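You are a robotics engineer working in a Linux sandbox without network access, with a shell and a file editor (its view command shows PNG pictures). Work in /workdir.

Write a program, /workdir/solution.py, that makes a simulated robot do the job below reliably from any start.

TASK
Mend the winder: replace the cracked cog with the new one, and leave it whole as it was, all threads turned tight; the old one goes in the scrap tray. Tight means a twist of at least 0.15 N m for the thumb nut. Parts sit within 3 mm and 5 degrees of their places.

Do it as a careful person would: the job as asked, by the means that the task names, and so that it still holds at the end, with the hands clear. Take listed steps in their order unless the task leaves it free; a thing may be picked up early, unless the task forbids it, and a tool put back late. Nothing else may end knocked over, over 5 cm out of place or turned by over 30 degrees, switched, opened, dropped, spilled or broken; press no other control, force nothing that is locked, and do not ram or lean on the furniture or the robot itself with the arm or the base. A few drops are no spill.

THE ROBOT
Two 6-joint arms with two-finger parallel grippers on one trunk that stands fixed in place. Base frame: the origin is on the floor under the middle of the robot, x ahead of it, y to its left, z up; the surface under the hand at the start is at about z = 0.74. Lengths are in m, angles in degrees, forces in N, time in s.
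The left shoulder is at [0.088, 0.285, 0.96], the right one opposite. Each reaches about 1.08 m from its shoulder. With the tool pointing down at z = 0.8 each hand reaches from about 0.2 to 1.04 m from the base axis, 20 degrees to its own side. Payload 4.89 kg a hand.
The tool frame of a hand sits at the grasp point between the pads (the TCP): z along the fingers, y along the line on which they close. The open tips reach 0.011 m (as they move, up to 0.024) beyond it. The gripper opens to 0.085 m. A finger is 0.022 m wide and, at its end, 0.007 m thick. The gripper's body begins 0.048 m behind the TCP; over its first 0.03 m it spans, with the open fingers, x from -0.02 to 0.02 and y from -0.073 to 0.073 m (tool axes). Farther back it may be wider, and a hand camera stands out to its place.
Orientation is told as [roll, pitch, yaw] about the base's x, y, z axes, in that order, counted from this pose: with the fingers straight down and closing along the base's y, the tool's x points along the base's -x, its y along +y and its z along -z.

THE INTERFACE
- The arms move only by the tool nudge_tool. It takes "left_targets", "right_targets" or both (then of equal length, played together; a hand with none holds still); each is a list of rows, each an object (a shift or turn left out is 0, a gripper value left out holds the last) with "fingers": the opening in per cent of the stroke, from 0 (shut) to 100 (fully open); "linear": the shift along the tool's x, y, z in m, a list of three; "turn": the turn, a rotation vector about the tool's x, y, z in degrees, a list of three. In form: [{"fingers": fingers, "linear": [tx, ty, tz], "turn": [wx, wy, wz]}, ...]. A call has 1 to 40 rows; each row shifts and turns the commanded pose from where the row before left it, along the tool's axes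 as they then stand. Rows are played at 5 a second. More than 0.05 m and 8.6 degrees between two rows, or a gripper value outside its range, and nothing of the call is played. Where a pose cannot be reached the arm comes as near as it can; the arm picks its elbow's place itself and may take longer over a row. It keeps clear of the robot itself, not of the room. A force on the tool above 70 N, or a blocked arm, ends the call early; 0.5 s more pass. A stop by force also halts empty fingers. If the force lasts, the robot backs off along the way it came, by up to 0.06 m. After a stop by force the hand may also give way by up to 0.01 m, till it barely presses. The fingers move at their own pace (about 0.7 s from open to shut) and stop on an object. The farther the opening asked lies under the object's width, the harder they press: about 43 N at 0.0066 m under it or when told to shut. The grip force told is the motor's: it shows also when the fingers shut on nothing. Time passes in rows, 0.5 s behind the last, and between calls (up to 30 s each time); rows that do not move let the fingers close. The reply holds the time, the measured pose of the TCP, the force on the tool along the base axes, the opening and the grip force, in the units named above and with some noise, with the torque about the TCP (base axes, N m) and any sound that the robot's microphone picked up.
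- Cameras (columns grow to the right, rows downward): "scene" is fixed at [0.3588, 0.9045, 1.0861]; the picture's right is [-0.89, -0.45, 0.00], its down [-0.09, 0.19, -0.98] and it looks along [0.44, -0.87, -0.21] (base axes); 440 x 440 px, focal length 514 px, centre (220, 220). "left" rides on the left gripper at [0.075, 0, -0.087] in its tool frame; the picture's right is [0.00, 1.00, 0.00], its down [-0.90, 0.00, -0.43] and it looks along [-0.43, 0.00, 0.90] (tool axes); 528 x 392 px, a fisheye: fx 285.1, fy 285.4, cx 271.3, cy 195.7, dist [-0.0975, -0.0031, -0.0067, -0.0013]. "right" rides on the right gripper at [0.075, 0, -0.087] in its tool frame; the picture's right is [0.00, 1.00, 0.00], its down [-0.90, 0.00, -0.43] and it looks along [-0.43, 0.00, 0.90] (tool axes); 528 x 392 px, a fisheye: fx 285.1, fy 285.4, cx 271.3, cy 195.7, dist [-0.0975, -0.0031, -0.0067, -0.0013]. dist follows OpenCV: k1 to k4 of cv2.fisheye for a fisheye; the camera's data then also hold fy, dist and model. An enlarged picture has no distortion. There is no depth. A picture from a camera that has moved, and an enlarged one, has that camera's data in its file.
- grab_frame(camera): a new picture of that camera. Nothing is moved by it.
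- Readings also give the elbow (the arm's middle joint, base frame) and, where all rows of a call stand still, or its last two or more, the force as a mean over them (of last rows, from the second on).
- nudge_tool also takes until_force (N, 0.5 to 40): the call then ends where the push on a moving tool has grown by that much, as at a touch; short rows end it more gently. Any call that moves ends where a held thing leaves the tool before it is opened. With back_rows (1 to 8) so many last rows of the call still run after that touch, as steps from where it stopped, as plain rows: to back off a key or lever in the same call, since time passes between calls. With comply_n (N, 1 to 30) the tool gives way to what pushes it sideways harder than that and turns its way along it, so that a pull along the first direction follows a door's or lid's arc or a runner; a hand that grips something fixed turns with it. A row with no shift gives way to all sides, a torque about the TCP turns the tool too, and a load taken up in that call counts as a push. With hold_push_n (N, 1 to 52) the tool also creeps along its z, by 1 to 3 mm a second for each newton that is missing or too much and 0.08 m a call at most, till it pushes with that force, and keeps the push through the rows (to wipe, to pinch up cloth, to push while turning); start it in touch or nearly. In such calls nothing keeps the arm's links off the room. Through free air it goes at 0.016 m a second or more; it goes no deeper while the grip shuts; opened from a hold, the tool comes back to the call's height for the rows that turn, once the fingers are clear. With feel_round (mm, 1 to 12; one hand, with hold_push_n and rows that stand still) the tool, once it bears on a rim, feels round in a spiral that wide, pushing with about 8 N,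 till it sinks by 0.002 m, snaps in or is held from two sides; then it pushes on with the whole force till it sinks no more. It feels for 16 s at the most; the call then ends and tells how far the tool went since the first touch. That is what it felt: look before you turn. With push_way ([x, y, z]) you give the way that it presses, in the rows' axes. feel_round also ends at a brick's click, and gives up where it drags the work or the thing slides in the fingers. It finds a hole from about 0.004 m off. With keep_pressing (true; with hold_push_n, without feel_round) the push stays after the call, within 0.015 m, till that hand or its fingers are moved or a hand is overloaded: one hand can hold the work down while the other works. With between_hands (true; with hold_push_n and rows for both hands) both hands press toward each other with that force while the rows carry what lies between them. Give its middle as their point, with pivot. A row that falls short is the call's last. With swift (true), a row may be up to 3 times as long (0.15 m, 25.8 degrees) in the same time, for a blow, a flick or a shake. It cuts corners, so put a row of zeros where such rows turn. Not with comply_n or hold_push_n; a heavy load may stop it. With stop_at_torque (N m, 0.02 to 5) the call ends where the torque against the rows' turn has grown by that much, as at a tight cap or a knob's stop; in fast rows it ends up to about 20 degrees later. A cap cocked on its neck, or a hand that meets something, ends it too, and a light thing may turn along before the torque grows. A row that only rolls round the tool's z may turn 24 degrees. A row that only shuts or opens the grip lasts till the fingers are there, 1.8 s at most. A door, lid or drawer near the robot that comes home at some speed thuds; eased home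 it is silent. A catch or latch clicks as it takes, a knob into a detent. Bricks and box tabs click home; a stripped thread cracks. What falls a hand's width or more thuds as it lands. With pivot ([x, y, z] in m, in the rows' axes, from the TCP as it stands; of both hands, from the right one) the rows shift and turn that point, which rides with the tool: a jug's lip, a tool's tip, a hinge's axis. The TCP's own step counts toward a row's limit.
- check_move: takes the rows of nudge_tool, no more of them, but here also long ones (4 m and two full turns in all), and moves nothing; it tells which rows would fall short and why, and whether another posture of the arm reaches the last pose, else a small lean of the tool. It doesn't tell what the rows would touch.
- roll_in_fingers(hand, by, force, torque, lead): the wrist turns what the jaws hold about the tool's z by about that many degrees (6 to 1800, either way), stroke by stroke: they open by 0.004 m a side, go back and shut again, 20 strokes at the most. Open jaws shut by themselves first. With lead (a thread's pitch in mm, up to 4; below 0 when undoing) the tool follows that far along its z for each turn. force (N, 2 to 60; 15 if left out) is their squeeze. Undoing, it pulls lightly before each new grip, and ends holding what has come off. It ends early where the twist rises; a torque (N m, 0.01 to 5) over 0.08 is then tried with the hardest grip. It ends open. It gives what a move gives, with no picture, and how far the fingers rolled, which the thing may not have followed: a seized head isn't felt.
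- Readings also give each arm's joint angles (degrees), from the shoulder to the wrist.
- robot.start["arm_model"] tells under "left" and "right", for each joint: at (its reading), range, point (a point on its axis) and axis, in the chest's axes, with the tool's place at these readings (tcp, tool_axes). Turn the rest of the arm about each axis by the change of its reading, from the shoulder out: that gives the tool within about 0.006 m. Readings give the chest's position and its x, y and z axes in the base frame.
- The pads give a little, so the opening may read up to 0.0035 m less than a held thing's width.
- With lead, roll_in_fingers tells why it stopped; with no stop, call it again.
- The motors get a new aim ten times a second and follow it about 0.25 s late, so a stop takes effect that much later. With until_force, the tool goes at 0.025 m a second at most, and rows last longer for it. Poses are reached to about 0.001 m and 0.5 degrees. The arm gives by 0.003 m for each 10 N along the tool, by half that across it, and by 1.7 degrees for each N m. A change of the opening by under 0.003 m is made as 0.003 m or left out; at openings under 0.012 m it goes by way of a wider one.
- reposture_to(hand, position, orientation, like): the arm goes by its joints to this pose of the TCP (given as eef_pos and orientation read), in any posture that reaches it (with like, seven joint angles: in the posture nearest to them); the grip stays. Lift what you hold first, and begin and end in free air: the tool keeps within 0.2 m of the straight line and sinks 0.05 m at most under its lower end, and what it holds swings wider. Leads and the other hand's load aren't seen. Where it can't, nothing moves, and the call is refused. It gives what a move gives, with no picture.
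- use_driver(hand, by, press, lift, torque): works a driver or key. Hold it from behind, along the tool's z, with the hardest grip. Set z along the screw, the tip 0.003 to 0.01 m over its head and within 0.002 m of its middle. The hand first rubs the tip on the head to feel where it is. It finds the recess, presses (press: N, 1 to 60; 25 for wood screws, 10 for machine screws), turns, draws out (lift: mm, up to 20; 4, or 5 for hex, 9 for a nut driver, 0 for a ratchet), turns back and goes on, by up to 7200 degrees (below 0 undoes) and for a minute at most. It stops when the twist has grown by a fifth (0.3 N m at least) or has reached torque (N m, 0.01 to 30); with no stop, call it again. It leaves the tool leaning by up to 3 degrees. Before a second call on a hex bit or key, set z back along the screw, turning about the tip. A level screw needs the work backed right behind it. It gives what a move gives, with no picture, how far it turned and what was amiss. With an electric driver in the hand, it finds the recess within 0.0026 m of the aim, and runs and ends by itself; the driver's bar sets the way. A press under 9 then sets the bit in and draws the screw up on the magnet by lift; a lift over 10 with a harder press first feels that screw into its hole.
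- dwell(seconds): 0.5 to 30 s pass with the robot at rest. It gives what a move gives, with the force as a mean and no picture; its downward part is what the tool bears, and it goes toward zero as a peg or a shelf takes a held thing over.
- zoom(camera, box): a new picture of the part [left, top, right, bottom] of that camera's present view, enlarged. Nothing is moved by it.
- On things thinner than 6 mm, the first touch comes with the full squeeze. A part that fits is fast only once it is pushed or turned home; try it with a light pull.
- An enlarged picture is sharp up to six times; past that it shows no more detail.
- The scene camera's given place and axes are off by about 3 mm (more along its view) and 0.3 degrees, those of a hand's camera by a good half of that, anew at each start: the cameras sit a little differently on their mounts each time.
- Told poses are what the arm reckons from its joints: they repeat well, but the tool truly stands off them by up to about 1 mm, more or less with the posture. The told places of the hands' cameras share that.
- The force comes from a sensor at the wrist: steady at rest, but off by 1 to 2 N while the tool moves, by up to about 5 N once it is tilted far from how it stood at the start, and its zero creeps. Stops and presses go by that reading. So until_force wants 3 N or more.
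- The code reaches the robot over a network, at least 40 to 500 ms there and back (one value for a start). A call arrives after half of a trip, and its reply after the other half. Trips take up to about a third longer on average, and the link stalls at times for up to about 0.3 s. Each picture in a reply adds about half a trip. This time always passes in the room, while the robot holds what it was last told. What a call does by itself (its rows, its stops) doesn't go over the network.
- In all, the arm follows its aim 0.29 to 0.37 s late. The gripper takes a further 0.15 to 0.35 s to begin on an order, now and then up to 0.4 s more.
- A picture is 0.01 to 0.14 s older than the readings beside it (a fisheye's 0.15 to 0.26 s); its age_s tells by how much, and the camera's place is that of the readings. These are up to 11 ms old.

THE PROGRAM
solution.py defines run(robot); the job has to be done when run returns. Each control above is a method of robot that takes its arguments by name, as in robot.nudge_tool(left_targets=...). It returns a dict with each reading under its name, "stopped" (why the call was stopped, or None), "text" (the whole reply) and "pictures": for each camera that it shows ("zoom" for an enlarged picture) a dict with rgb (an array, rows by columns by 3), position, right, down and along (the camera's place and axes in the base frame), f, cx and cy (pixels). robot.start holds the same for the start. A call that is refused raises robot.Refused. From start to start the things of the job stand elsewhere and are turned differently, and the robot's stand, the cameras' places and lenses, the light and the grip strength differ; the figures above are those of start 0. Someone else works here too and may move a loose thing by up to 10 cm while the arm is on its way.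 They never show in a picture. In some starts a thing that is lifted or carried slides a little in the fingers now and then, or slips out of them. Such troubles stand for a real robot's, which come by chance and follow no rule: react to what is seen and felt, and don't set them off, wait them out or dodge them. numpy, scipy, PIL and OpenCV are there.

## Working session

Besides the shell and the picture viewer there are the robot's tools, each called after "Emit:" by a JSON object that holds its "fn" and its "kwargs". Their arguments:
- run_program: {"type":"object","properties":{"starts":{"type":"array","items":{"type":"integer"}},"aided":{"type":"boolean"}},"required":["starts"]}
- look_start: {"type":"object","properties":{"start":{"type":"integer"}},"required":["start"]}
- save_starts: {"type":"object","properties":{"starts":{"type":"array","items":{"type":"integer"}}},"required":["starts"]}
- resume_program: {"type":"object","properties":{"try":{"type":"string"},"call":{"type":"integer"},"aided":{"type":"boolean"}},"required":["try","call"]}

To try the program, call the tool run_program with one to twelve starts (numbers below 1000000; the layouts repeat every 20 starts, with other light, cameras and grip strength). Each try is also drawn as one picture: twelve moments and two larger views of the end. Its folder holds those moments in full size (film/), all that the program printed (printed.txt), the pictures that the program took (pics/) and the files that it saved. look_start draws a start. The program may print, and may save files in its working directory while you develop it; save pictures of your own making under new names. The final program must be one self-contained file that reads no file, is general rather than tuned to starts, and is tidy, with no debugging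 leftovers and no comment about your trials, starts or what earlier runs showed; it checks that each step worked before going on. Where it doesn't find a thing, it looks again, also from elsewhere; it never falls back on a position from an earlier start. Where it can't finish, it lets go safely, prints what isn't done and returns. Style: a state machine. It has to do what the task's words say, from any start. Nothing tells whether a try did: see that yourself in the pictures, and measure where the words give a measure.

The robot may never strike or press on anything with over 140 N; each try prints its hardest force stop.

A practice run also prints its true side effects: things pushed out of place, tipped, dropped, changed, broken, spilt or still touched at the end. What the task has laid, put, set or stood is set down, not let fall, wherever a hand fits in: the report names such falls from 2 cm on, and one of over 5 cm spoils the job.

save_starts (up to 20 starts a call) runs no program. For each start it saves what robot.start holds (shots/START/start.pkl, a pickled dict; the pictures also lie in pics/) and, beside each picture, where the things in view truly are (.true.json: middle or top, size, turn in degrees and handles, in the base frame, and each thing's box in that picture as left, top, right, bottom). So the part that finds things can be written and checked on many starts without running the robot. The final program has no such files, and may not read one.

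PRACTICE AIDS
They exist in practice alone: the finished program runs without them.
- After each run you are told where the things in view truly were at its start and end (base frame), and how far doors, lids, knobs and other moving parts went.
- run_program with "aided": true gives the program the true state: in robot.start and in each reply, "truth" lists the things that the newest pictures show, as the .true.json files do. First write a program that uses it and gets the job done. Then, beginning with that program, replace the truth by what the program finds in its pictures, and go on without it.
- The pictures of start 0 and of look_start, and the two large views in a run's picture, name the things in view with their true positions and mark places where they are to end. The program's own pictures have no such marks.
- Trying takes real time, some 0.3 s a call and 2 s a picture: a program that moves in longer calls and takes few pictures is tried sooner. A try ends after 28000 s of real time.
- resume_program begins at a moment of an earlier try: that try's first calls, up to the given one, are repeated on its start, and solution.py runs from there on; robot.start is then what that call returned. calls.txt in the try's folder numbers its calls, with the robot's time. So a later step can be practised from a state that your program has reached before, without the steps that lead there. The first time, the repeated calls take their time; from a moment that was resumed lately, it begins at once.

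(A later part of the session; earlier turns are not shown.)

```bash
cd /workdir; ls; ls dev dev/src; wc -l dev/src/*; ls runs | tail -30
```

```text
dev
out
pics
runs
shots
solution.py
start0
dev:
build.py
dims.py
e1.py
e10.py
e11.py
e12.py
e13.py
e14.py
e2.py
e3.py
e4.py
e5.py
e6.py
e7.py
e8.py
e9.py
ed.py
last.sh
lib0.py
mont.py
src
src_v1
src_v2
summ.py
vis.py

dev/src:
a_geometry.py
b_parts.py
c_vision.py
d_search.py
e_arm.py
f_bench.py
g_job.py
z_dev.py
  289 dev/src/a_geometry.py
  110 dev/src/b_parts.py
  280 dev/src/c_vision.py
  138 dev/src/d_search.py
  198 dev/src/e_arm.py
  313 dev/src/f_bench.py
  467 dev/src/g_job.py
  113 dev/src/z_dev.py
 1908 total
018_start12
018_start13
018_start14
018_start15
018_start16
018_start17
018_start18
018_start19
019_start1
019_start13
019_start3
019_start9
020_start1
020_start10
020_start11
020_start16
020_start2
020_start6
021_start0
021_start1
021_start12
021_start14
021_start15
021_start17
021_start18
021_start19
021_start4
021_start5
021_start7
021_start8
```

```bash
cd /workdir; cat dev/src/a_geometry.py dev/src/b_parts.py
```

```text
"""Mend the ball winder: take it apart, swap the cracked cog and build it up again.

Parts are found by colour and then measured by fitting their shapes to the edges in the
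hand cameras' pictures.  Poses are 4 x 4 matrices in the base frame; shapes are given in mm.
"""
from contextlib import suppress
from dataclasses import dataclass
from functools import cache
from itertools import product

import cv2
import numpy as np
from scipy.spatial.transform import Rotation

MM = 0.001
TABLE_Z = 0.74
UP = np.array([0.0, 0.0, 1.0])


class Trouble(Exception):
    """A step cannot be finished."""


class Dropped(Trouble):
    """The hand has lost what it held."""


# ---------------------------------------------------------------- poses

def pose(position=(0, 0, 0), turn=(0, 0, 0)):
    """The pose with this position and this rotation vector (degrees)."""
    T = np.eye(4)
    T[:3, :3] = Rotation.from_rotvec(turn, degrees=True).as_matrix()
    T[:3, 3] = position
    return T


def upright(position, yaw=0.0):
    return pose(position, (0, 0, yaw))


def hand_down(position, yaw=0.0):
    """The tool with its fingers straight down; at yaw 0 its camera is on the robot's side."""
    return upright(position, yaw) @ pose(turn=(0, 180, 0))


def inverse(T):
    return np.linalg.inv(T)


def apply(T, points):
    return np.asarray(points) @ T[:3, :3].T + T[:3, 3]


def shifted(T, shift):
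    return pose(shift) @ T


def turned(T, turn, centre):
    """T turned by a rotation vector (degrees, base axes) about a point."""
    return pose(centre, turn) @ pose(-np.asarray(centre)) @ T


def turn_between(A, B):
    """The rotation vector (degrees, base axes) that takes the axes of A to those of B."""
    return Rotation.from_matrix(B[:3, :3] @ A[:3, :3].T).as_rotvec(degrees=True)


def blend(A, B, share):
    return pose(A[:3, 3] + share * (B[:3, 3] - A[:3, 3]), share * turn_between(A, B)) @ pose(-A[:3, 3]) @ A


def yaw_of(T):
    return np.degrees(np.arctan2(-T[0, 1], T[1, 1]))


def tilt_of(T):
    return np.degrees(np.arccos(np.clip(T[2, 2], -1, 1)))


def wrap(angle, period=360.0):
    return (angle + period / 2) % period - period / 2


def norm(vectors):
    return np.linalg.norm(vectors, axis=-1)


def unit(vectors):
    return vectors / (norm(vectors)[..., None] + 1e-12)


# ---------------------------------------------------------------- shapes

def segments(corners, step=1.2 * MM):
    """Points and directions along a chain of straight lines."""
    rows = []
    for a, b in zip(corners[:-1], corners[1:]):
        n = int(norm(b - a) / step + 1.01)
        points = a + np.outer((np.arange(n) + 0.5) / n, b - a)
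        rows.append(np.hstack([points, np.tile(unit(b - a), (n, 1))]))
    return np.vstack(rows)


def circle(radius, z, x=0.0, y=0.0):
    """Points and directions along a level circle."""
    n = int(4.3 * radius + 8.1)
    a = np.arange(n) * 2 * np.pi / n
    c, s, zero = np.cos(a), np.sin(a), np.zeros(n)
    return np.column_stack([(x + radius * c) * MM, (y + radius * s) * MM, zero + z * MM, -s, c, zero])


def teeth(count, root, tip, z):
    """Points and directions along the outline of a cog."""
    a = (np.arange(count + 1)[:, None] + [-0.32, -0.16, 0.16, 0.32]).ravel()[:-3] * 2 * np.pi / count
    r = np.resize([root, tip, tip, root], len(a))
    return segments(np.column_stack([r * np.cos(a), r * np.sin(a), np.full(len(a), z)]) * MM, 2 * MM)


class Cone:
    """An upright frustum.  `shows` names its crisp edges: bottom, top, sides."""

    def __init__(self, r0, r1, z0, z1, x=0.0, y=0.0, shows="bts", colour=None):
        self.rims = [circle(r, z, x, y) for key, r, z in (("b", r0, z0), ("t", r1, z1)) if key in shows]
        self.r0, self.r1, self.z0, self.z1 = r0 * MM, r1 * MM, z0 * MM, z1 * MM
        self.at = np.array([x, y]) * MM
        self.slope = (r1 - r0) / (z1 - z0)
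        self.shows, self.colour = shows, colour

    def edges(self, eye):
        rows = list(self.rims)
        towards = eye[:2] - self.at
        cosine = (self.r0 + self.slope * (eye[2] - self.z0)) / (norm(towards) + 1e-9)
        if "s" in self.shows and abs(cosine) < 1:
            for a in np.arctan2(towards[1], towards[0]) + np.array([-1, 1]) * np.arccos(cosine):
                out = np.array([np.cos(a), np.sin(a)])
                rows.append(segments(np.array([[*(self.at + self.r0 * out), self.z0],
                                               [*(self.at + self.r1 * out), self.z1]])))
        return rows

    def distance(self, p):
        radius = self.r0 + self.slope * (np.clip(p[..., 2], self.z0, self.z1) - self.z0)
        radial = norm(p[..., :2] - self.at) - radius
        axial = np.maximum(self.z0 - p[..., 2], p[..., 2] - self.z1)
        return np.hypot(np.maximum(radial, 0), np.maximum(axial, 0)) + np.minimum(np.maximum(radial, axial), 0)

    def hides(self, p, ray, skin):
        dz = np.where(abs(ray[:, 2]) < 1e-9, 1e-9, ray[:, 2])
        ta, tb = (self.z0 + skin - p[:, 2]) / dz, (self.z1 - skin - p[:, 2]) / dz
        near, far = np.maximum(np.minimum(ta, tb), 0), np.minimum(np.maximum(ta, tb), 1)
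        o, d = p[:, :2] - self.at, ray[:, :2]
        r, dr = self.r0 - skin + self.slope * (p[:, 2] - self.z0), self.slope * dz
        a, b, c = (d * d).sum(1) - dr * dr, (o * d).sum(1) - r * dr, (o * o).sum(1) - r * r
        t = np.array([near, far, np.clip(-b / np.maximum(a, 1e-12), near, far)])
        return (near < far) & ((a * t * t + 2 * b * t + c).min(0) < 0)

    def surface(self, step):
        rows = []
        profile = np.array([[0, 0, self.z0], [self.r0, 0, self.z0], [self.r1, 0, self.z1], [0, 0, self.z1]])
        for r, _, z in np.vstack([profile, segments(profile, step)[:, :3]]):
            a = np.linspace(0, 2 * np.pi, int(2 * np.pi * r / step) + 3)[1:]
            rows.append(np.column_stack([self.at[0] + r * np.cos(a), self.at[1] + r * np.sin(a), 0 * a + z]))
        return np.vstack(rows)


class Box:
    """A block.  `shows` names its crisp edges: bottom, top, sides."""

    def __init__(self, x, y, z, shows="bts", colour=None):
        self.low, self.high = np.sort([x, y, z]).T * MM
        ring = np.array([[x[i], y[j], 0] for i, j in ((0, 0), (1, 0), (1, 1), (0, 1), (0, 0))]) * MM
        bottom, top = ring + z[0] * MM * UP, ring + z[1] * MM * UP
        chains = {"b": [bottom], "t": [top], "s": [np.array(pair) for pair in zip(bottom[:4], top)]}
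        self.lines = [segments(chain) for key in shows for chain in chains[key]]
        self.colour = colour

    def edges(self, eye):
        return self.lines

    def distance(self, p):
        d = np.maximum(self.low - p, p - self.high)
        return norm(np.maximum(d, 0)) + np.minimum(d.max(-1), 0)

    def hides(self, p, ray, skin):
        ray = np.where(abs(ray) < 1e-9, 1e-9, ray)
        ta, tb = (self.low + skin - p) / ray, (self.high - skin - p) / ray
        return np.maximum(np.minimum(ta, tb).max(1), 0) < np.minimum(np.maximum(ta, tb).min(1), 1)

    def surface(self, step):
        axes = [np.linspace(a, b, int((b - a) / step) + 2) for a, b in zip(self.low, self.high)]
        grid = np.stack(np.meshgrid(*axes), -1).reshape(-1, 3)
        return grid[self.distance(grid) > -1e-6]


class Shape:
    """Solids and further edge lines that make up one rigid thing.

    The lines `under` show only from below.  `period` is the turn about z after which the
    thing looks the same (0 if it is round).
    """

    def __init__(self, solids, lines=(), under=(), colour="", step=5 * MM, period=360):
        self.solids, self.lines, self.under, self.step, self.period = solids, list(lines), list(under), step, period
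        self.skins = [solid.surface(step) for solid in solids]
        pieces = self.skins + [line[::3, :3] for line in self.lines + self.under]
        names = [solid.colour or colour for solid in solids] + [""] * (len(pieces) - len(solids))
        points, colours = np.vstack(pieces), np.repeat(names, [len(piece) for piece in pieces])
        outside = self.distance(points) > -0.2 * MM
        self.points, self.colours = points[outside], colours[outside]
        self.middle = (points.min(0) + points.max(0)) / 2
        self.radius = norm(points - self.middle).max()

    def edges(self, eye):
        rows = self.lines + [row for solid in self.solids for row in solid.edges(eye)]
        return np.vstack([np.zeros((0, 6))] + rows + (self.under if eye[2] < 0 else []))

    def distance(self, points):
        return np.min([solid.distance(points) for solid in self.solids], axis=0)

    def normals(self, points):
        return unit(np.stack([self.distance(points + d) - self.distance(points - d) for d in np.eye(3) * MM / 2], -1))

    def hides(self, points, eye):
        """Which points the shape hides from the eye."""
        rays = eye - points
        share = np.clip(((self.middle - points) * rays).sum(1) / (rays * rays).sum(1), 0, 1)
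        near = norm(points + share[:, None] * rays - self.middle) < self.radius
        if near.any():
            near[near] = np.any([solid.hides(points[near], rays[near], 0.1 * MM) for solid in self.solids], axis=0)
        return near


class Body:
    """A shape at a pose."""

    def __init__(self, name, shape, T=np.eye(4)):
        self.name, self.shape, self.T = name, shape, T

    @property
    def position(self):
        return self.T[:3, 3]

    @property
    def middle(self):
        return apply(self.T, self.shape.middle)

    @property
    def points(self):
        return apply(self.T, self.shape.points)

    def distance(self, points):
        return self.shape.distance(apply(inverse(self.T), points))

    def hides(self, points, eye):
        back = inverse(self.T)
        return self.shape.hides(apply(back, points), apply(back, eye))


def carry(bodies, T):
    """Move the bodies as one so that the first comes to T."""
    motion = T @ inverse(bodies[0].T)
    for body in bodies:
        body.T = motion @ body.T


class Terrain:
    """A map of the greatest height near each place on the table."""

    CELL, CORNER, SIZE = 3 * MM, np.array([0.15, -0.8]), (420, 600)

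    def __init__(self, bodies, margin):
        heights = np.full(self.SIZE, TABLE_Z, np.float32)
        for body in bodies:
            points = body.points
            np.maximum.at(heights, self.cells(points), points[:, 2])
        heights = cv2.morphologyEx(heights, cv2.MORPH_CLOSE, np.ones((5, 5)))
        width = 2 * round(margin / self.CELL) + 1
        self.heights = cv2.dilate(heights, cv2.getStructuringElement(cv2.MORPH_ELLIPSE, (width, width)))

    @classmethod
    def cells(cls, points):
        index = np.clip(np.round((points[..., :2] - cls.CORNER) / cls.CELL), 0, np.array(cls.SIZE) - 1).astype(int)
        return index[..., 0], index[..., 1]

    def depth(self, points):
        """How far the lowest of these points lies under the terrain."""
        return (self.heights[self.cells(points)] - points[..., 2]).max(-1)


# ---------------------------------------------------------------- the things of the job

STUD_Y, COG_Y, GEAR_Y = 106.5, -48.4, 30.0


def chamfered(radius, z0, z1, chamfer, y=0.0, colour=None):
    return [Cone(radius, radius, z0, z1 - chamfer, y=y, colour=colour),
            Cone(radius, radius - chamfer, z1 - chamfer, z1, y=y, shows="t", colour=colour)]


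def cog_shape(colour):
    return Shape([Cone(16.2, 16.2, 0, 9.7, shows=""), *chamfered(9, 10.3, 42, 1.3)],
                 [teeth(24, 16.6, 19.3, 9.8)], [teeth(24, 16.6, 19.3, 0), circle(4.3, 0)], colour, 4 * MM, period=15)


def wire_guide():
    """The yarn guide at the base's far corner, as a chain of short rods."""
    path = segments(np.array([[54, -122, 22], [54, -122, 48], [68, -148, 128]]) * MM, 8 * MM)[:, :3] / MM
    return [Cone(2.5, 2.5, z - 4, z + 4, x, y, "") for x, y, z in path] + [Cone(7, 7, 126, 142, 70, -151, "")]


BASE = Shape(
    [Box((-65.3, 65.3), (-135.3, 123.6), (0, 19.5), shows="t", colour="teal"),
     Box((-63, 63), (-133, 121.3), (19.5, 22), shows="", colour="teal"),
     Cone(12, 12, 22, 23.6, y=COG_Y, shows="t"), *chamfered(4, 23.6, 51, 1, COG_Y),
     *chamfered(12, 22, 36, 1.2, -STUD_Y, "teal"), *chamfered(12, 22, 36, 1.2, STUD_Y, "teal"),
     Cone(3.1, 3.1, 36, 51.8, y=-STUD_Y), Cone(3.1, 3.1, 36, 51.8, y=STUD_Y), *wire_guide()], step=7 * MM)
GEAR = Shape([Cone(60, 60, 0, 10, shows=""), *chamfered(9, 10, 42, 1.2)], step=7 * MM, period=0)
COVER = Shape([Box((-24.15, 24.15), (-121.6, 121.6), (0, 8.9))],
              [circle(r, 8.9, y=y) for r, y in ((3.3, -STUD_Y), (9.6, COG_Y), (9.6, GEAR_Y), (3.3, STUD_Y))],
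              colour="cream", step=6 * MM)
NUT = Shape([Cone(7, 7, 0, 1.9, shows=""), Cone(12.1, 12.1, 1.9, 9.5)], [circle(3.2, 9.5)],
            [circle(7, 0), circle(7, 1.9), circle(3.2, 0)], "yellow", 3 * MM, period=0)
CORE = Shape([Cone(25.7, 25.7, 0, 2.9), Cone(18.5, 14.2, 2.9, 90.4, shows="s"), Cone(15.6, 15.6, 90.4, 93.6),
              Cone(15.6, 13, 93.6, 95, shows="")], under=[circle(9.3, 0)], colour="red", period=0)
CRANK = Shape([Cone(12.7, 12.7, 0, 17.6, shows="bs"), Cone(12.7, 12, 17.6, 18.5, shows="t"),
               Box((-6.2, 6.2), (11, 45.3), (12.1, 17.9), shows="bt"), Cone(4, 4, 0, 12.1, y=40, shows="bs"),
               Cone(4.9, 7.9, 17.9, 27, y=40, shows="bs", colour="tan"),
               Cone(7.9, 7.9, 27, 46.3, y=40, shows="ts", colour="tan"),
               Cone(7.9, 6, 46.3, 48, y=40, shows="", colour="tan")], colour="black", step=4 * MM)
TRAY = Shape([Box((-52, 52), (-52, 52), (0, 4), shows=""),
              *(Box(*((s * 51.6, s * 54.8), (-48, 48))[::order], (4, 23.5), shows="t")
                for s in (-1, 1) for order in (-1, 1))], colour="orange", step=7 * MM, period=90)
LEAFLET = Shape([Box((0, 300), (-210, 210), (-2, 0), shows="t", colour="paper"),
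                 *(Box(x, y, (0, 0.5), shows="", colour="print")
                   for x, y in (((16, 32), (-185, -74)), ((56, 72), (-185, -74)), ((25, 50), (-45, 50)),
                                ((192, 220), (95, 170))))], step=10 * MM)
LEAFLET_LEAN = pose((0, 0, 4 * MM), (0, -60, 0))


def finger_tip(opening):
    """How far the finger tips reach beyond the TCP."""
    return np.interp(opening, [0.0, 0.025, 0.05, 0.07, 0.085], [0.024, 0.024, 0.0215, 0.017, 0.011])


@cache
def gripper_shape(opening, camera=True):
    """The gripper with its wrist and camera, in the tool frame."""
    gap, tip = opening / 2 / MM, finger_tip(opening) / MM
    solids = [Box((-21, 21), (-40, 40), (-78, -48)), Cone(42, 42, -200, -70), Cone(60, 60, -300, -200),
              Box((-64, -38), (-18, 18), (-128, -78))] + camera * [Box((58, 98), (-18, 18), (-125, -84))]
    for s in (-1, 1):
        solids += [Box((-11, 11), (s * gap, s * (gap + 8)), (tip - 38, tip)),
                   Box((-8, 8), (s * gap, s * (gap + 14)), (tip - 38, tip - 6)),
                   Box((-19, 19), (s * (gap - 1), s * (gap + 30)), (tip - 60, tip - 40)),
                   Box((-19, 19), (s * (gap / 2 + 2), s * (gap / 3 + 59)), (-95, tip - 60))]
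    return Shape(solids, step=10 * MM)


@dataclass(eq=False)
class Pinch:
    """A place (mm) where the fingers can close across a part's z axis, with their tips `depth` beyond it."""
    point: tuple
    width: float
    depth: float
    along_x: bool = False


@dataclass(eq=False)
class Kind:
    """How a kind of part is handled."""
    shape: Shape
    pinches: list  # the first is the one by which the part is fitted
    yaw: float  # of the tool at the winder
    rise: float  # mm above its seat at which the part comes free
    peek: float  # mm by which it is held aside so that the camera sees its seat
    rests: list  # pairs of turns about z and then x that lay it down in a way other than upright


CRANKS = Kind(CRANK, [Pinch((0, 0, 9), 26, 6, True), Pinch((0, 40, 37), 16, 9)], -90, 11, 0, [(97, 90), (-97, 90)])
CORES = Kind(CORE, [Pinch((0, 0, 54), 33, 11)], 0, 12, 30, [(0, 96)])
NUTS = Kind(NUT, [Pinch((0, 0, 6), 24, 4)], 90, 8, 15, [(0, 90), (0, 180)])
COVERS = Kind(COVER, [Pinch((0, y, 4.5), 48, 3, True) for y in (0, -25, 55, -75, 85)], -90, 30, 0, [])
OLD_COGS, NEW_COGS = (Kind(cog_shape(colour), [Pinch((0, 0, 31), 18, 11), Pinch((0, 0, 5), 37, 4)], 0, 27, 25,
                           [(0, 108), (0, 180)]) for colour in ("yellow", "white"))


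class Part(Body):
    """A part that comes off.  `seat` is its pose on the winder, in the base plate's frame."""

    def __init__(self, name, kind, y, z, seated=True):
        super().__init__(name, kind.shape, pose((0, y * MM, z * MM)))
        self.kind, self.seat, self.seated = kind, self.T, seated
        self.untouched = True

    def resting_turns(self):
        """The rotations with which the part lies still on a level face."""
        return Rotation.from_euler("zx", [(0, 0)] + self.kind.rests, degrees=True)
```

```bash
cd /workdir; cat dev/src/c_vision.py
```

```text
# ---------------------------------------------------------------- pictures

HUES = {"teal": (172, 36, 0.22), "red": (6, 14, 0.42), "orange": (27, 10, 0.5), "yellow": (46, 12, 0.2),
        "tan": (36, 10, 0.18)}  # middle and half width of the hue, least saturation
ALIKE = {"yellow": ["tan"], "tan": ["yellow", "orange", "cream"], "white": ["cream"], "cream": ["white"]}


class View:
    """One picture with its camera and the gripper that shows in it."""

    def __init__(self, picture, mount=np.eye(4), gripper=None):
        self.rgb = np.ascontiguousarray(picture["rgb"])
        self.told = np.eye(4)
        self.told[:3] = np.array([picture[key] for key in ("right", "down", "along", "position")]).T
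        self.told[:3, :3] = Rotation.from_matrix(self.told[:3, :3]).as_matrix()
        self.T = self.told @ mount
        self.focal = np.array([picture["f"], picture.get("fy", picture["f"])])
        self.centre = np.array([picture["cx"], picture["cy"]]) - 0.5
        self.dist = picture["dist"] if picture.get("model") == "fisheye" else None
        self.gripper = gripper
        self._slopes, self._hsv = {}, None

    @property
    def eye(self):
        return self.T[:3, 3]

    def bend(self, angle):
        return angle * np.polyval([*self.dist[::-1], 1], angle * angle)

    def project(self, points, T=None):
        p = apply(inverse(self.T if T is None else T), points)
        if self.dist is None:
            return self.centre + self.focal * p[..., :2] / np.maximum(p[..., 2:], 1e-6)
        r = norm(p[..., :2]) + 1e-12
        angle = np.minimum(np.arctan2(r, p[..., 2]), 1.3)
        return self.centre + self.focal * p[..., :2] * (self.bend(angle) / r)[..., None]

    def rays(self, pixels):
        p = (np.asarray(pixels, float) - self.centre) / self.focal
        if self.dist is not None:
            angles = np.linspace(0, 1.3, 400)
            r = norm(p) + 1e-12
            p = p * (np.tan(np.interp(r, self.bend(angles), angles)) / r)[..., None]
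        return unit(np.concatenate([p, np.ones_like(p[..., :1])], -1) @ self.T[:3, :3].T)

    def on_level(self, pixels, z):
        rays = self.rays(pixels)
        return self.eye + rays * ((z - self.eye[2]) / np.minimum(rays[..., 2], -0.02))[..., None]

    def sees(self, points, bodies=(), border=3):
        """Which points lie in the picture and are hidden neither by a body nor by the gripper."""
        uv = self.project(points)
        seen = ((uv > border) & (uv < np.array(self.rgb.shape[1::-1]) - 1 - border)).all(-1)
        seen &= unit(points - self.eye) @ self.T[:3, 2] > 0.55
        for body in [*bodies, self.gripper]:
            if body is not None and seen.any():
                seen[seen] = ~body.hides(points[seen], self.eye)
        return seen

    def pixel_size(self, point):
        return norm(point - self.eye) / self.focal[0]

    def slopes(self, blur):
        """Products of the colour gradients (xx, xy, yy) at this blur, in units of the grain."""
        blur = round(max(blur, 1.0) * 2) / 2
        if blur not in self._slopes:
            log = np.log(cv2.GaussianBlur(self.rgb.astype(np.float32), (0, 0), blur) + 25)
            colour = log - 0.4 * log.mean(2, keepdims=True)
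            dx, dy = (cv2.Scharr(colour, -1, i, 1 - i) * blur / 32 for i in (1, 0))
            products = np.dstack([(a * b).sum(2) for a, b in ((dx, dx), (dx, dy), (dy, dy))])
            grain = np.quantile(products[::3, ::3, 0] + products[::3, ::3, 2], 0.4)
            self._slopes[blur] = products / (2.5 * grain + 0.006 ** 2)
        return self._slopes[blur]

    def edge_strength(self, uv, normal, blur):
        """How strong an edge with this normal is at these pixels; about 1 is the faintest that counts."""
        xx, xy, yy = np.moveaxis(sample(self.slopes(blur), uv), -1, 0)
        nx, ny = normal[..., 0], normal[..., 1]
        across = xx * nx * nx + 2 * xy * nx * ny + yy * ny * ny
        return np.sqrt(np.maximum(across - 2 * (xx + yy - across), 0))

    def silhouette(self, bodies):
        """The pixels that these bodies cover."""
        mask = np.zeros(self.rgb.shape[:2], np.uint8)
        for body in bodies:
            for skin in body.shape.skins:
                points = apply(body.T, skin)
                uv = self.project(points[unit(points - self.eye) @ self.T[:3, 2] > 0.3])
                if len(uv) > 2:
                    cv2.fillConvexPoly(mask, cv2.convexHull(np.round(uv).astype(np.int32)), 1)
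        return cv2.dilate(mask, np.ones((5, 5))) > 0

    def colours(self):
        """Hue, saturation and brightness relative to the table's colour, and the pixels that are of use."""
        if self._hsv is None:
            rgb = cv2.GaussianBlur(self.rgb.astype(np.float32), (0, 0), 0.8) + 1
            rays = self.rays(np.dstack(np.meshgrid(np.arange(rgb.shape[1]), np.arange(rgb.shape[0]))))
            usable = (rays @ self.T[:3, 2] > 0.58) & (rays[..., 2] < -0.3) & ~self.silhouette([self.gripper])
            pixels = rgb[usable]
            pixels = pixels[pixels.max(1) > np.quantile(pixels.max(1), 0.25)]
            saturation = 1 - pixels.min(1) / pixels.max(1)
            white = np.median(pixels[saturation < np.quantile(saturation, 0.7)], axis=0)
            self._hsv = *cv2.split(cv2.cvtColor(rgb / white, cv2.COLOR_RGB2HSV)), usable
        return self._hsv

    def lustre(self, pale, scene):
        """How much brighter each pixel is than the lit table round it, or than the gear."""
        table, gear = pale & ~self.silhouette(scene), pale & self.silhouette([b for b in scene if b.shape is GEAR])
        blue = cv2.GaussianBlur(self.rgb[..., 2].astype(np.float32), (0, 0), 1.0) + 1
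        sums = cv2.GaussianBlur(np.dstack([blue * table, table])[::4, ::4], (0, 0), 4) + 1e-4
        level = np.where(table[::4, ::4], blue[::4, ::4], sums[..., 0] / sums[..., 1])
        level = cv2.morphologyEx(np.clip(level, 1, 255).astype(np.uint8), cv2.MORPH_CLOSE, np.ones((9, 9)))
        level = cv2.resize(cv2.medianBlur(level, 19).astype(np.float32), blue.shape[::-1])
        if gear.any():
            level[gear] = np.quantile(blue[gear], 0.6)
        return blue / level

    def likeness(self, colour, scene):
        """For each pixel, from -1 to 1, whether it has this colour; 0 where a known thing could be the cause."""
        if colour == "print":
            return np.maximum(self.likeness("teal", scene), 0)
        hue, saturation, value, usable = self.colours()
        if colour in HUES:
            middle, width, least = HUES[colour]
            like = np.minimum((width - abs(wrap(hue - middle))) / 3, (saturation - least) / 0.08)
            like = np.minimum(like, (value - 0.12) / 0.08)
            if colour == "yellow":
                like = np.where(value > 1.1, np.maximum(like, 0), like)
        elif colour == "black":
            like = np.minimum((0.52 - value) / 0.12, (0.42 - saturation) / 0.1)
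        else:
            like = np.minimum((0.3 - saturation) / 0.08, (value - 0.7) / 0.15)
            brighter = np.clip((self.lustre(usable & (like > 0), scene) - 1.1) / 0.06, -1, 1)
            crisp = cv2.dilate(np.sqrt(self.slopes(1.5)[..., ::2].sum(2)), np.ones((15, 15))) / 3 - 1
            like = np.minimum(like, np.minimum(0.4 + 0.6 * brighter, crisp) if colour == "white" else 0.4 + 0.3 * brighter)
        like = np.clip(like, -0.6, 1).astype(np.float32)
        if colour == "yellow":
            like = np.where(self.silhouette([b for b in scene if b.shape is COVER]), like * (saturation > 0.3), like)
        doubles = [body for body in scene if set(body.shape.colours) & {"paper", colour, *ALIKE.get(colour, ())}]
        return np.where(self.silhouette(doubles), np.minimum(like, 0), like) * usable


def sample(image, uv):
    """The image's values at these pixels."""
    flat = uv.reshape(-1, 2).astype(np.float32)
    grid = np.resize(flat, (len(flat) // 1024 + 1, 1024, 2))
    values = cv2.remap(image, grid, None, cv2.INTER_LINEAR)
    return values.reshape(-1, *image.shape[2:])[:len(flat)].reshape(*uv.shape[:-1], *image.shape[2:])


# ---------------------------------------------------------------- fitting shapes to edges

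def visible_edges(view, bodies, scene, most=700):
    """Points on the bodies' edges that the view should show, with their normals in the picture."""
    points, along = [], []
    for body in bodies:
        rows = body.shape.edges(apply(inverse(body.T), view.eye))
        points.append(apply(body.T, rows[:, :3]))
        along.append(rows[:, 3:] @ body.T[:3, :3].T)
    points, along = np.vstack(points), np.vstack(along)
    seen = view.sees(points, [*bodies, *(body for body in scene if body not in bodies)])
    seen &= abs((unit(points - view.eye) * along).sum(1)) < 0.97
    keep = np.flatnonzero(seen)[::int(seen.sum() / most) + 1]
    points, along = points[keep], along[keep]
    tangent = unit(view.project(points + 0.1 * MM * along) - view.project(points))
    return points, tangent[:, ::-1] * [1, -1]


def match_edges(view, points, normals, reach):
    """For each point, the offset (pixels) and the weight of the best edge within reach (pixels)."""
    steps = np.linspace(-1.25, 1.25, 31) * reach
    uv = view.project(points)[:, None] + steps[:, None] * normals[:, None]
    strength = view.edge_strength(uv, normals[:, None], min(reach / 4, 2.5))
    before, here, after = strength[:, :-2], strength[:, 1:-1], strength[:, 2:]
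    peaks = (here >= before) & (here > after) & (here > 1)
    merit = peaks * here / (here + 3) * np.exp(-(steps[1:-1] / reach) ** 2)
    best = (np.arange(len(points)), merit.argmax(1))
    bend = np.minimum(before[best] - 2 * here[best] + after[best], -1e-6)
    offset = steps[1:-1][best[1]] + np.clip((before[best] - after[best]) / (2 * bend), -1, 1) * (steps[1] - steps[0])
    return offset, peaks[best] * here[best] / (here[best] + 3)


def move_bodies(bodies, motion, centre):
    for body in bodies:
        body.T = shifted(turned(body.T, motion[3:], centre), motion[:3] * MM)


def sweep(views, bodies, scene, span, yaws=(0,)):
    """Move the bodies, level and by up to span, to where their edges suit the pictures best."""
    centre = bodies[0].position.copy()
    step = max(span / 14, 0.4 * MM, 0.8 * min(view.pixel_size(centre) for view in views))
    axis = np.arange(-np.ceil(span / step), np.ceil(span / step) + 1) * step
    shifts = np.stack(np.meshgrid(axis, axis, [0]), -1).reshape(-1, 3)
    merit = np.zeros((len(yaws), len(shifts)))
    for view in views:
        points, normals = visible_edges(view, bodies, scene, most=350)
        for i, yaw in enumerate(yaws if len(points) else ()):
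            spun = apply(turned(np.eye(4), yaw * UP, centre), points)
            strength = view.edge_strength(view.project(spun + shifts[:, None]), normals,
                                          0.55 * step / view.pixel_size(centre))
            merit[i] += (strength / (strength + 4)).sum(1)
    i, j = np.unravel_index(merit.argmax(), merit.shape)
    move_bodies(bodies, np.array([*shifts[j] / MM, 0, 0, yaws[i]]), centre)


def fit(views, bodies, scene, freedom, axes=np.eye(3), reaches=(1.6, 1.2, 0.9, 0.7, 0.5, 0.5), mount=None):
    """Move the bodies as one till their edges lie on those in the pictures.

    `freedom` tells how far they may be off, in mm and degrees along and about `axes`.  With
    `mount` (the same for the camera) the views' cameras are corrected as well.  Returns the
    share of the edges that the pictures show.
    """
    spread = np.concatenate([freedom, np.zeros(6) if mount is None else mount]) + 1e-6
    total, share = np.zeros(12), 0.0
    to_base = np.kron(np.eye(2), axes)
    centre = bodies[0].middle
    for reach in reaches:
        normal, gradient = np.diag(spread ** -2.0), -total / spread ** 2
        shown = count = 0
        for view in views:
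            points, normals = visible_edges(view, bodies, scene)
            if len(points) < 8:
                continue
            size = view.pixel_size(centre) / MM
            window = max(reach / size, 1.5 + reach)
            offset, weight = match_edges(view, points, normals, window)
            shown += np.sum((weight > 0) & (abs(offset) < max(0.35 / size, 0.9)))
            count += len(points)
            uv, columns = view.project(points), []
            for k, small in enumerate(0.01 * np.eye(12)):
                if spread[k] < 1e-5:
                    moved = uv
                elif k < 6:
                    motion = to_base @ small[:6]
                    moved = view.project(apply(shifted(turned(np.eye(4), motion[3:], centre), motion[:3] * MM), points))
                else:
                    moved = view.project(points, view.T @ pose(small[6:9] * MM, small[9:]))
                columns.append(((moved - uv) * normals).sum(1) / 0.01)
            slope = np.array(columns).T
            weight = weight / (1 + (2 * offset / window) ** 2) ** 2 / max(0.35 / size, 1.0) ** 2
            normal += slope.T @ (slope * weight[:, None])
            gradient += slope.T @ (offset * weight)
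        step = np.linalg.solve(normal, gradient)
        total += step
        move_bodies(bodies, to_base @ step[:6], centre)
        for view in views:
            view.T = view.T @ pose(step[6:9] * MM, step[9:])
        share = shown / max(count, 30)
    return share


def evidence(views, body, scene):
    """By how many edge points the pictures, each on its own, speak for the body's pose; and the share shown."""
    T, shown, count = body.T, 0, 0
    for view in views:
        points = len(visible_edges(view, [body], scene)[0])
        shown += points * fit([view], [body], scene, [0.7, 0.7, 0, 0, 0, 0], reaches=(1.2, 0.8, 0.5))
        count += points
        body.T = T
    return shown - 0.3 * count, shown / max(count, 30)


def fit_mount(pairs, bodies):
    """Fit the bodies and the camera's mount together to pairs of pictures taken from several sides."""
    rows, places, start = [], [], bodies[0].T
    for pair in pairs:
        carry(bodies, start)
        sweep(pair, bodies, bodies, 9 * MM, (-0.7, 0, 0.7))
        fit(pair, bodies, bodies, [3, 3, 2, 0, 0, 1], reaches=(2, 1.5, 1.2, 1, 0.8))
        rows.append(np.hstack([np.eye(3)[:, :2], -pair[0].T[:3, :3]]))
        places.append(bodies[0].position - TABLE_Z * UP)
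    x, y, *offset = np.linalg.lstsq(np.vstack(rows), np.concatenate(places), rcond=None)[0]
    carry(bodies, upright((x, y, TABLE_Z), yaw_of(bodies[0].T)))
    views = [view for pair in pairs for view in pair]
    for view in views:
        view.T = view.T @ pose(offset)
    return fit(views, bodies, bodies, [3, 3, 0, 0, 0, 1], reaches=(2, 1.6, 1.3, 1, 0.8, 0.6, 0.5, 0.5),
               mount=[2, 2, 3, 0.3, 0.3, 0.3])
```

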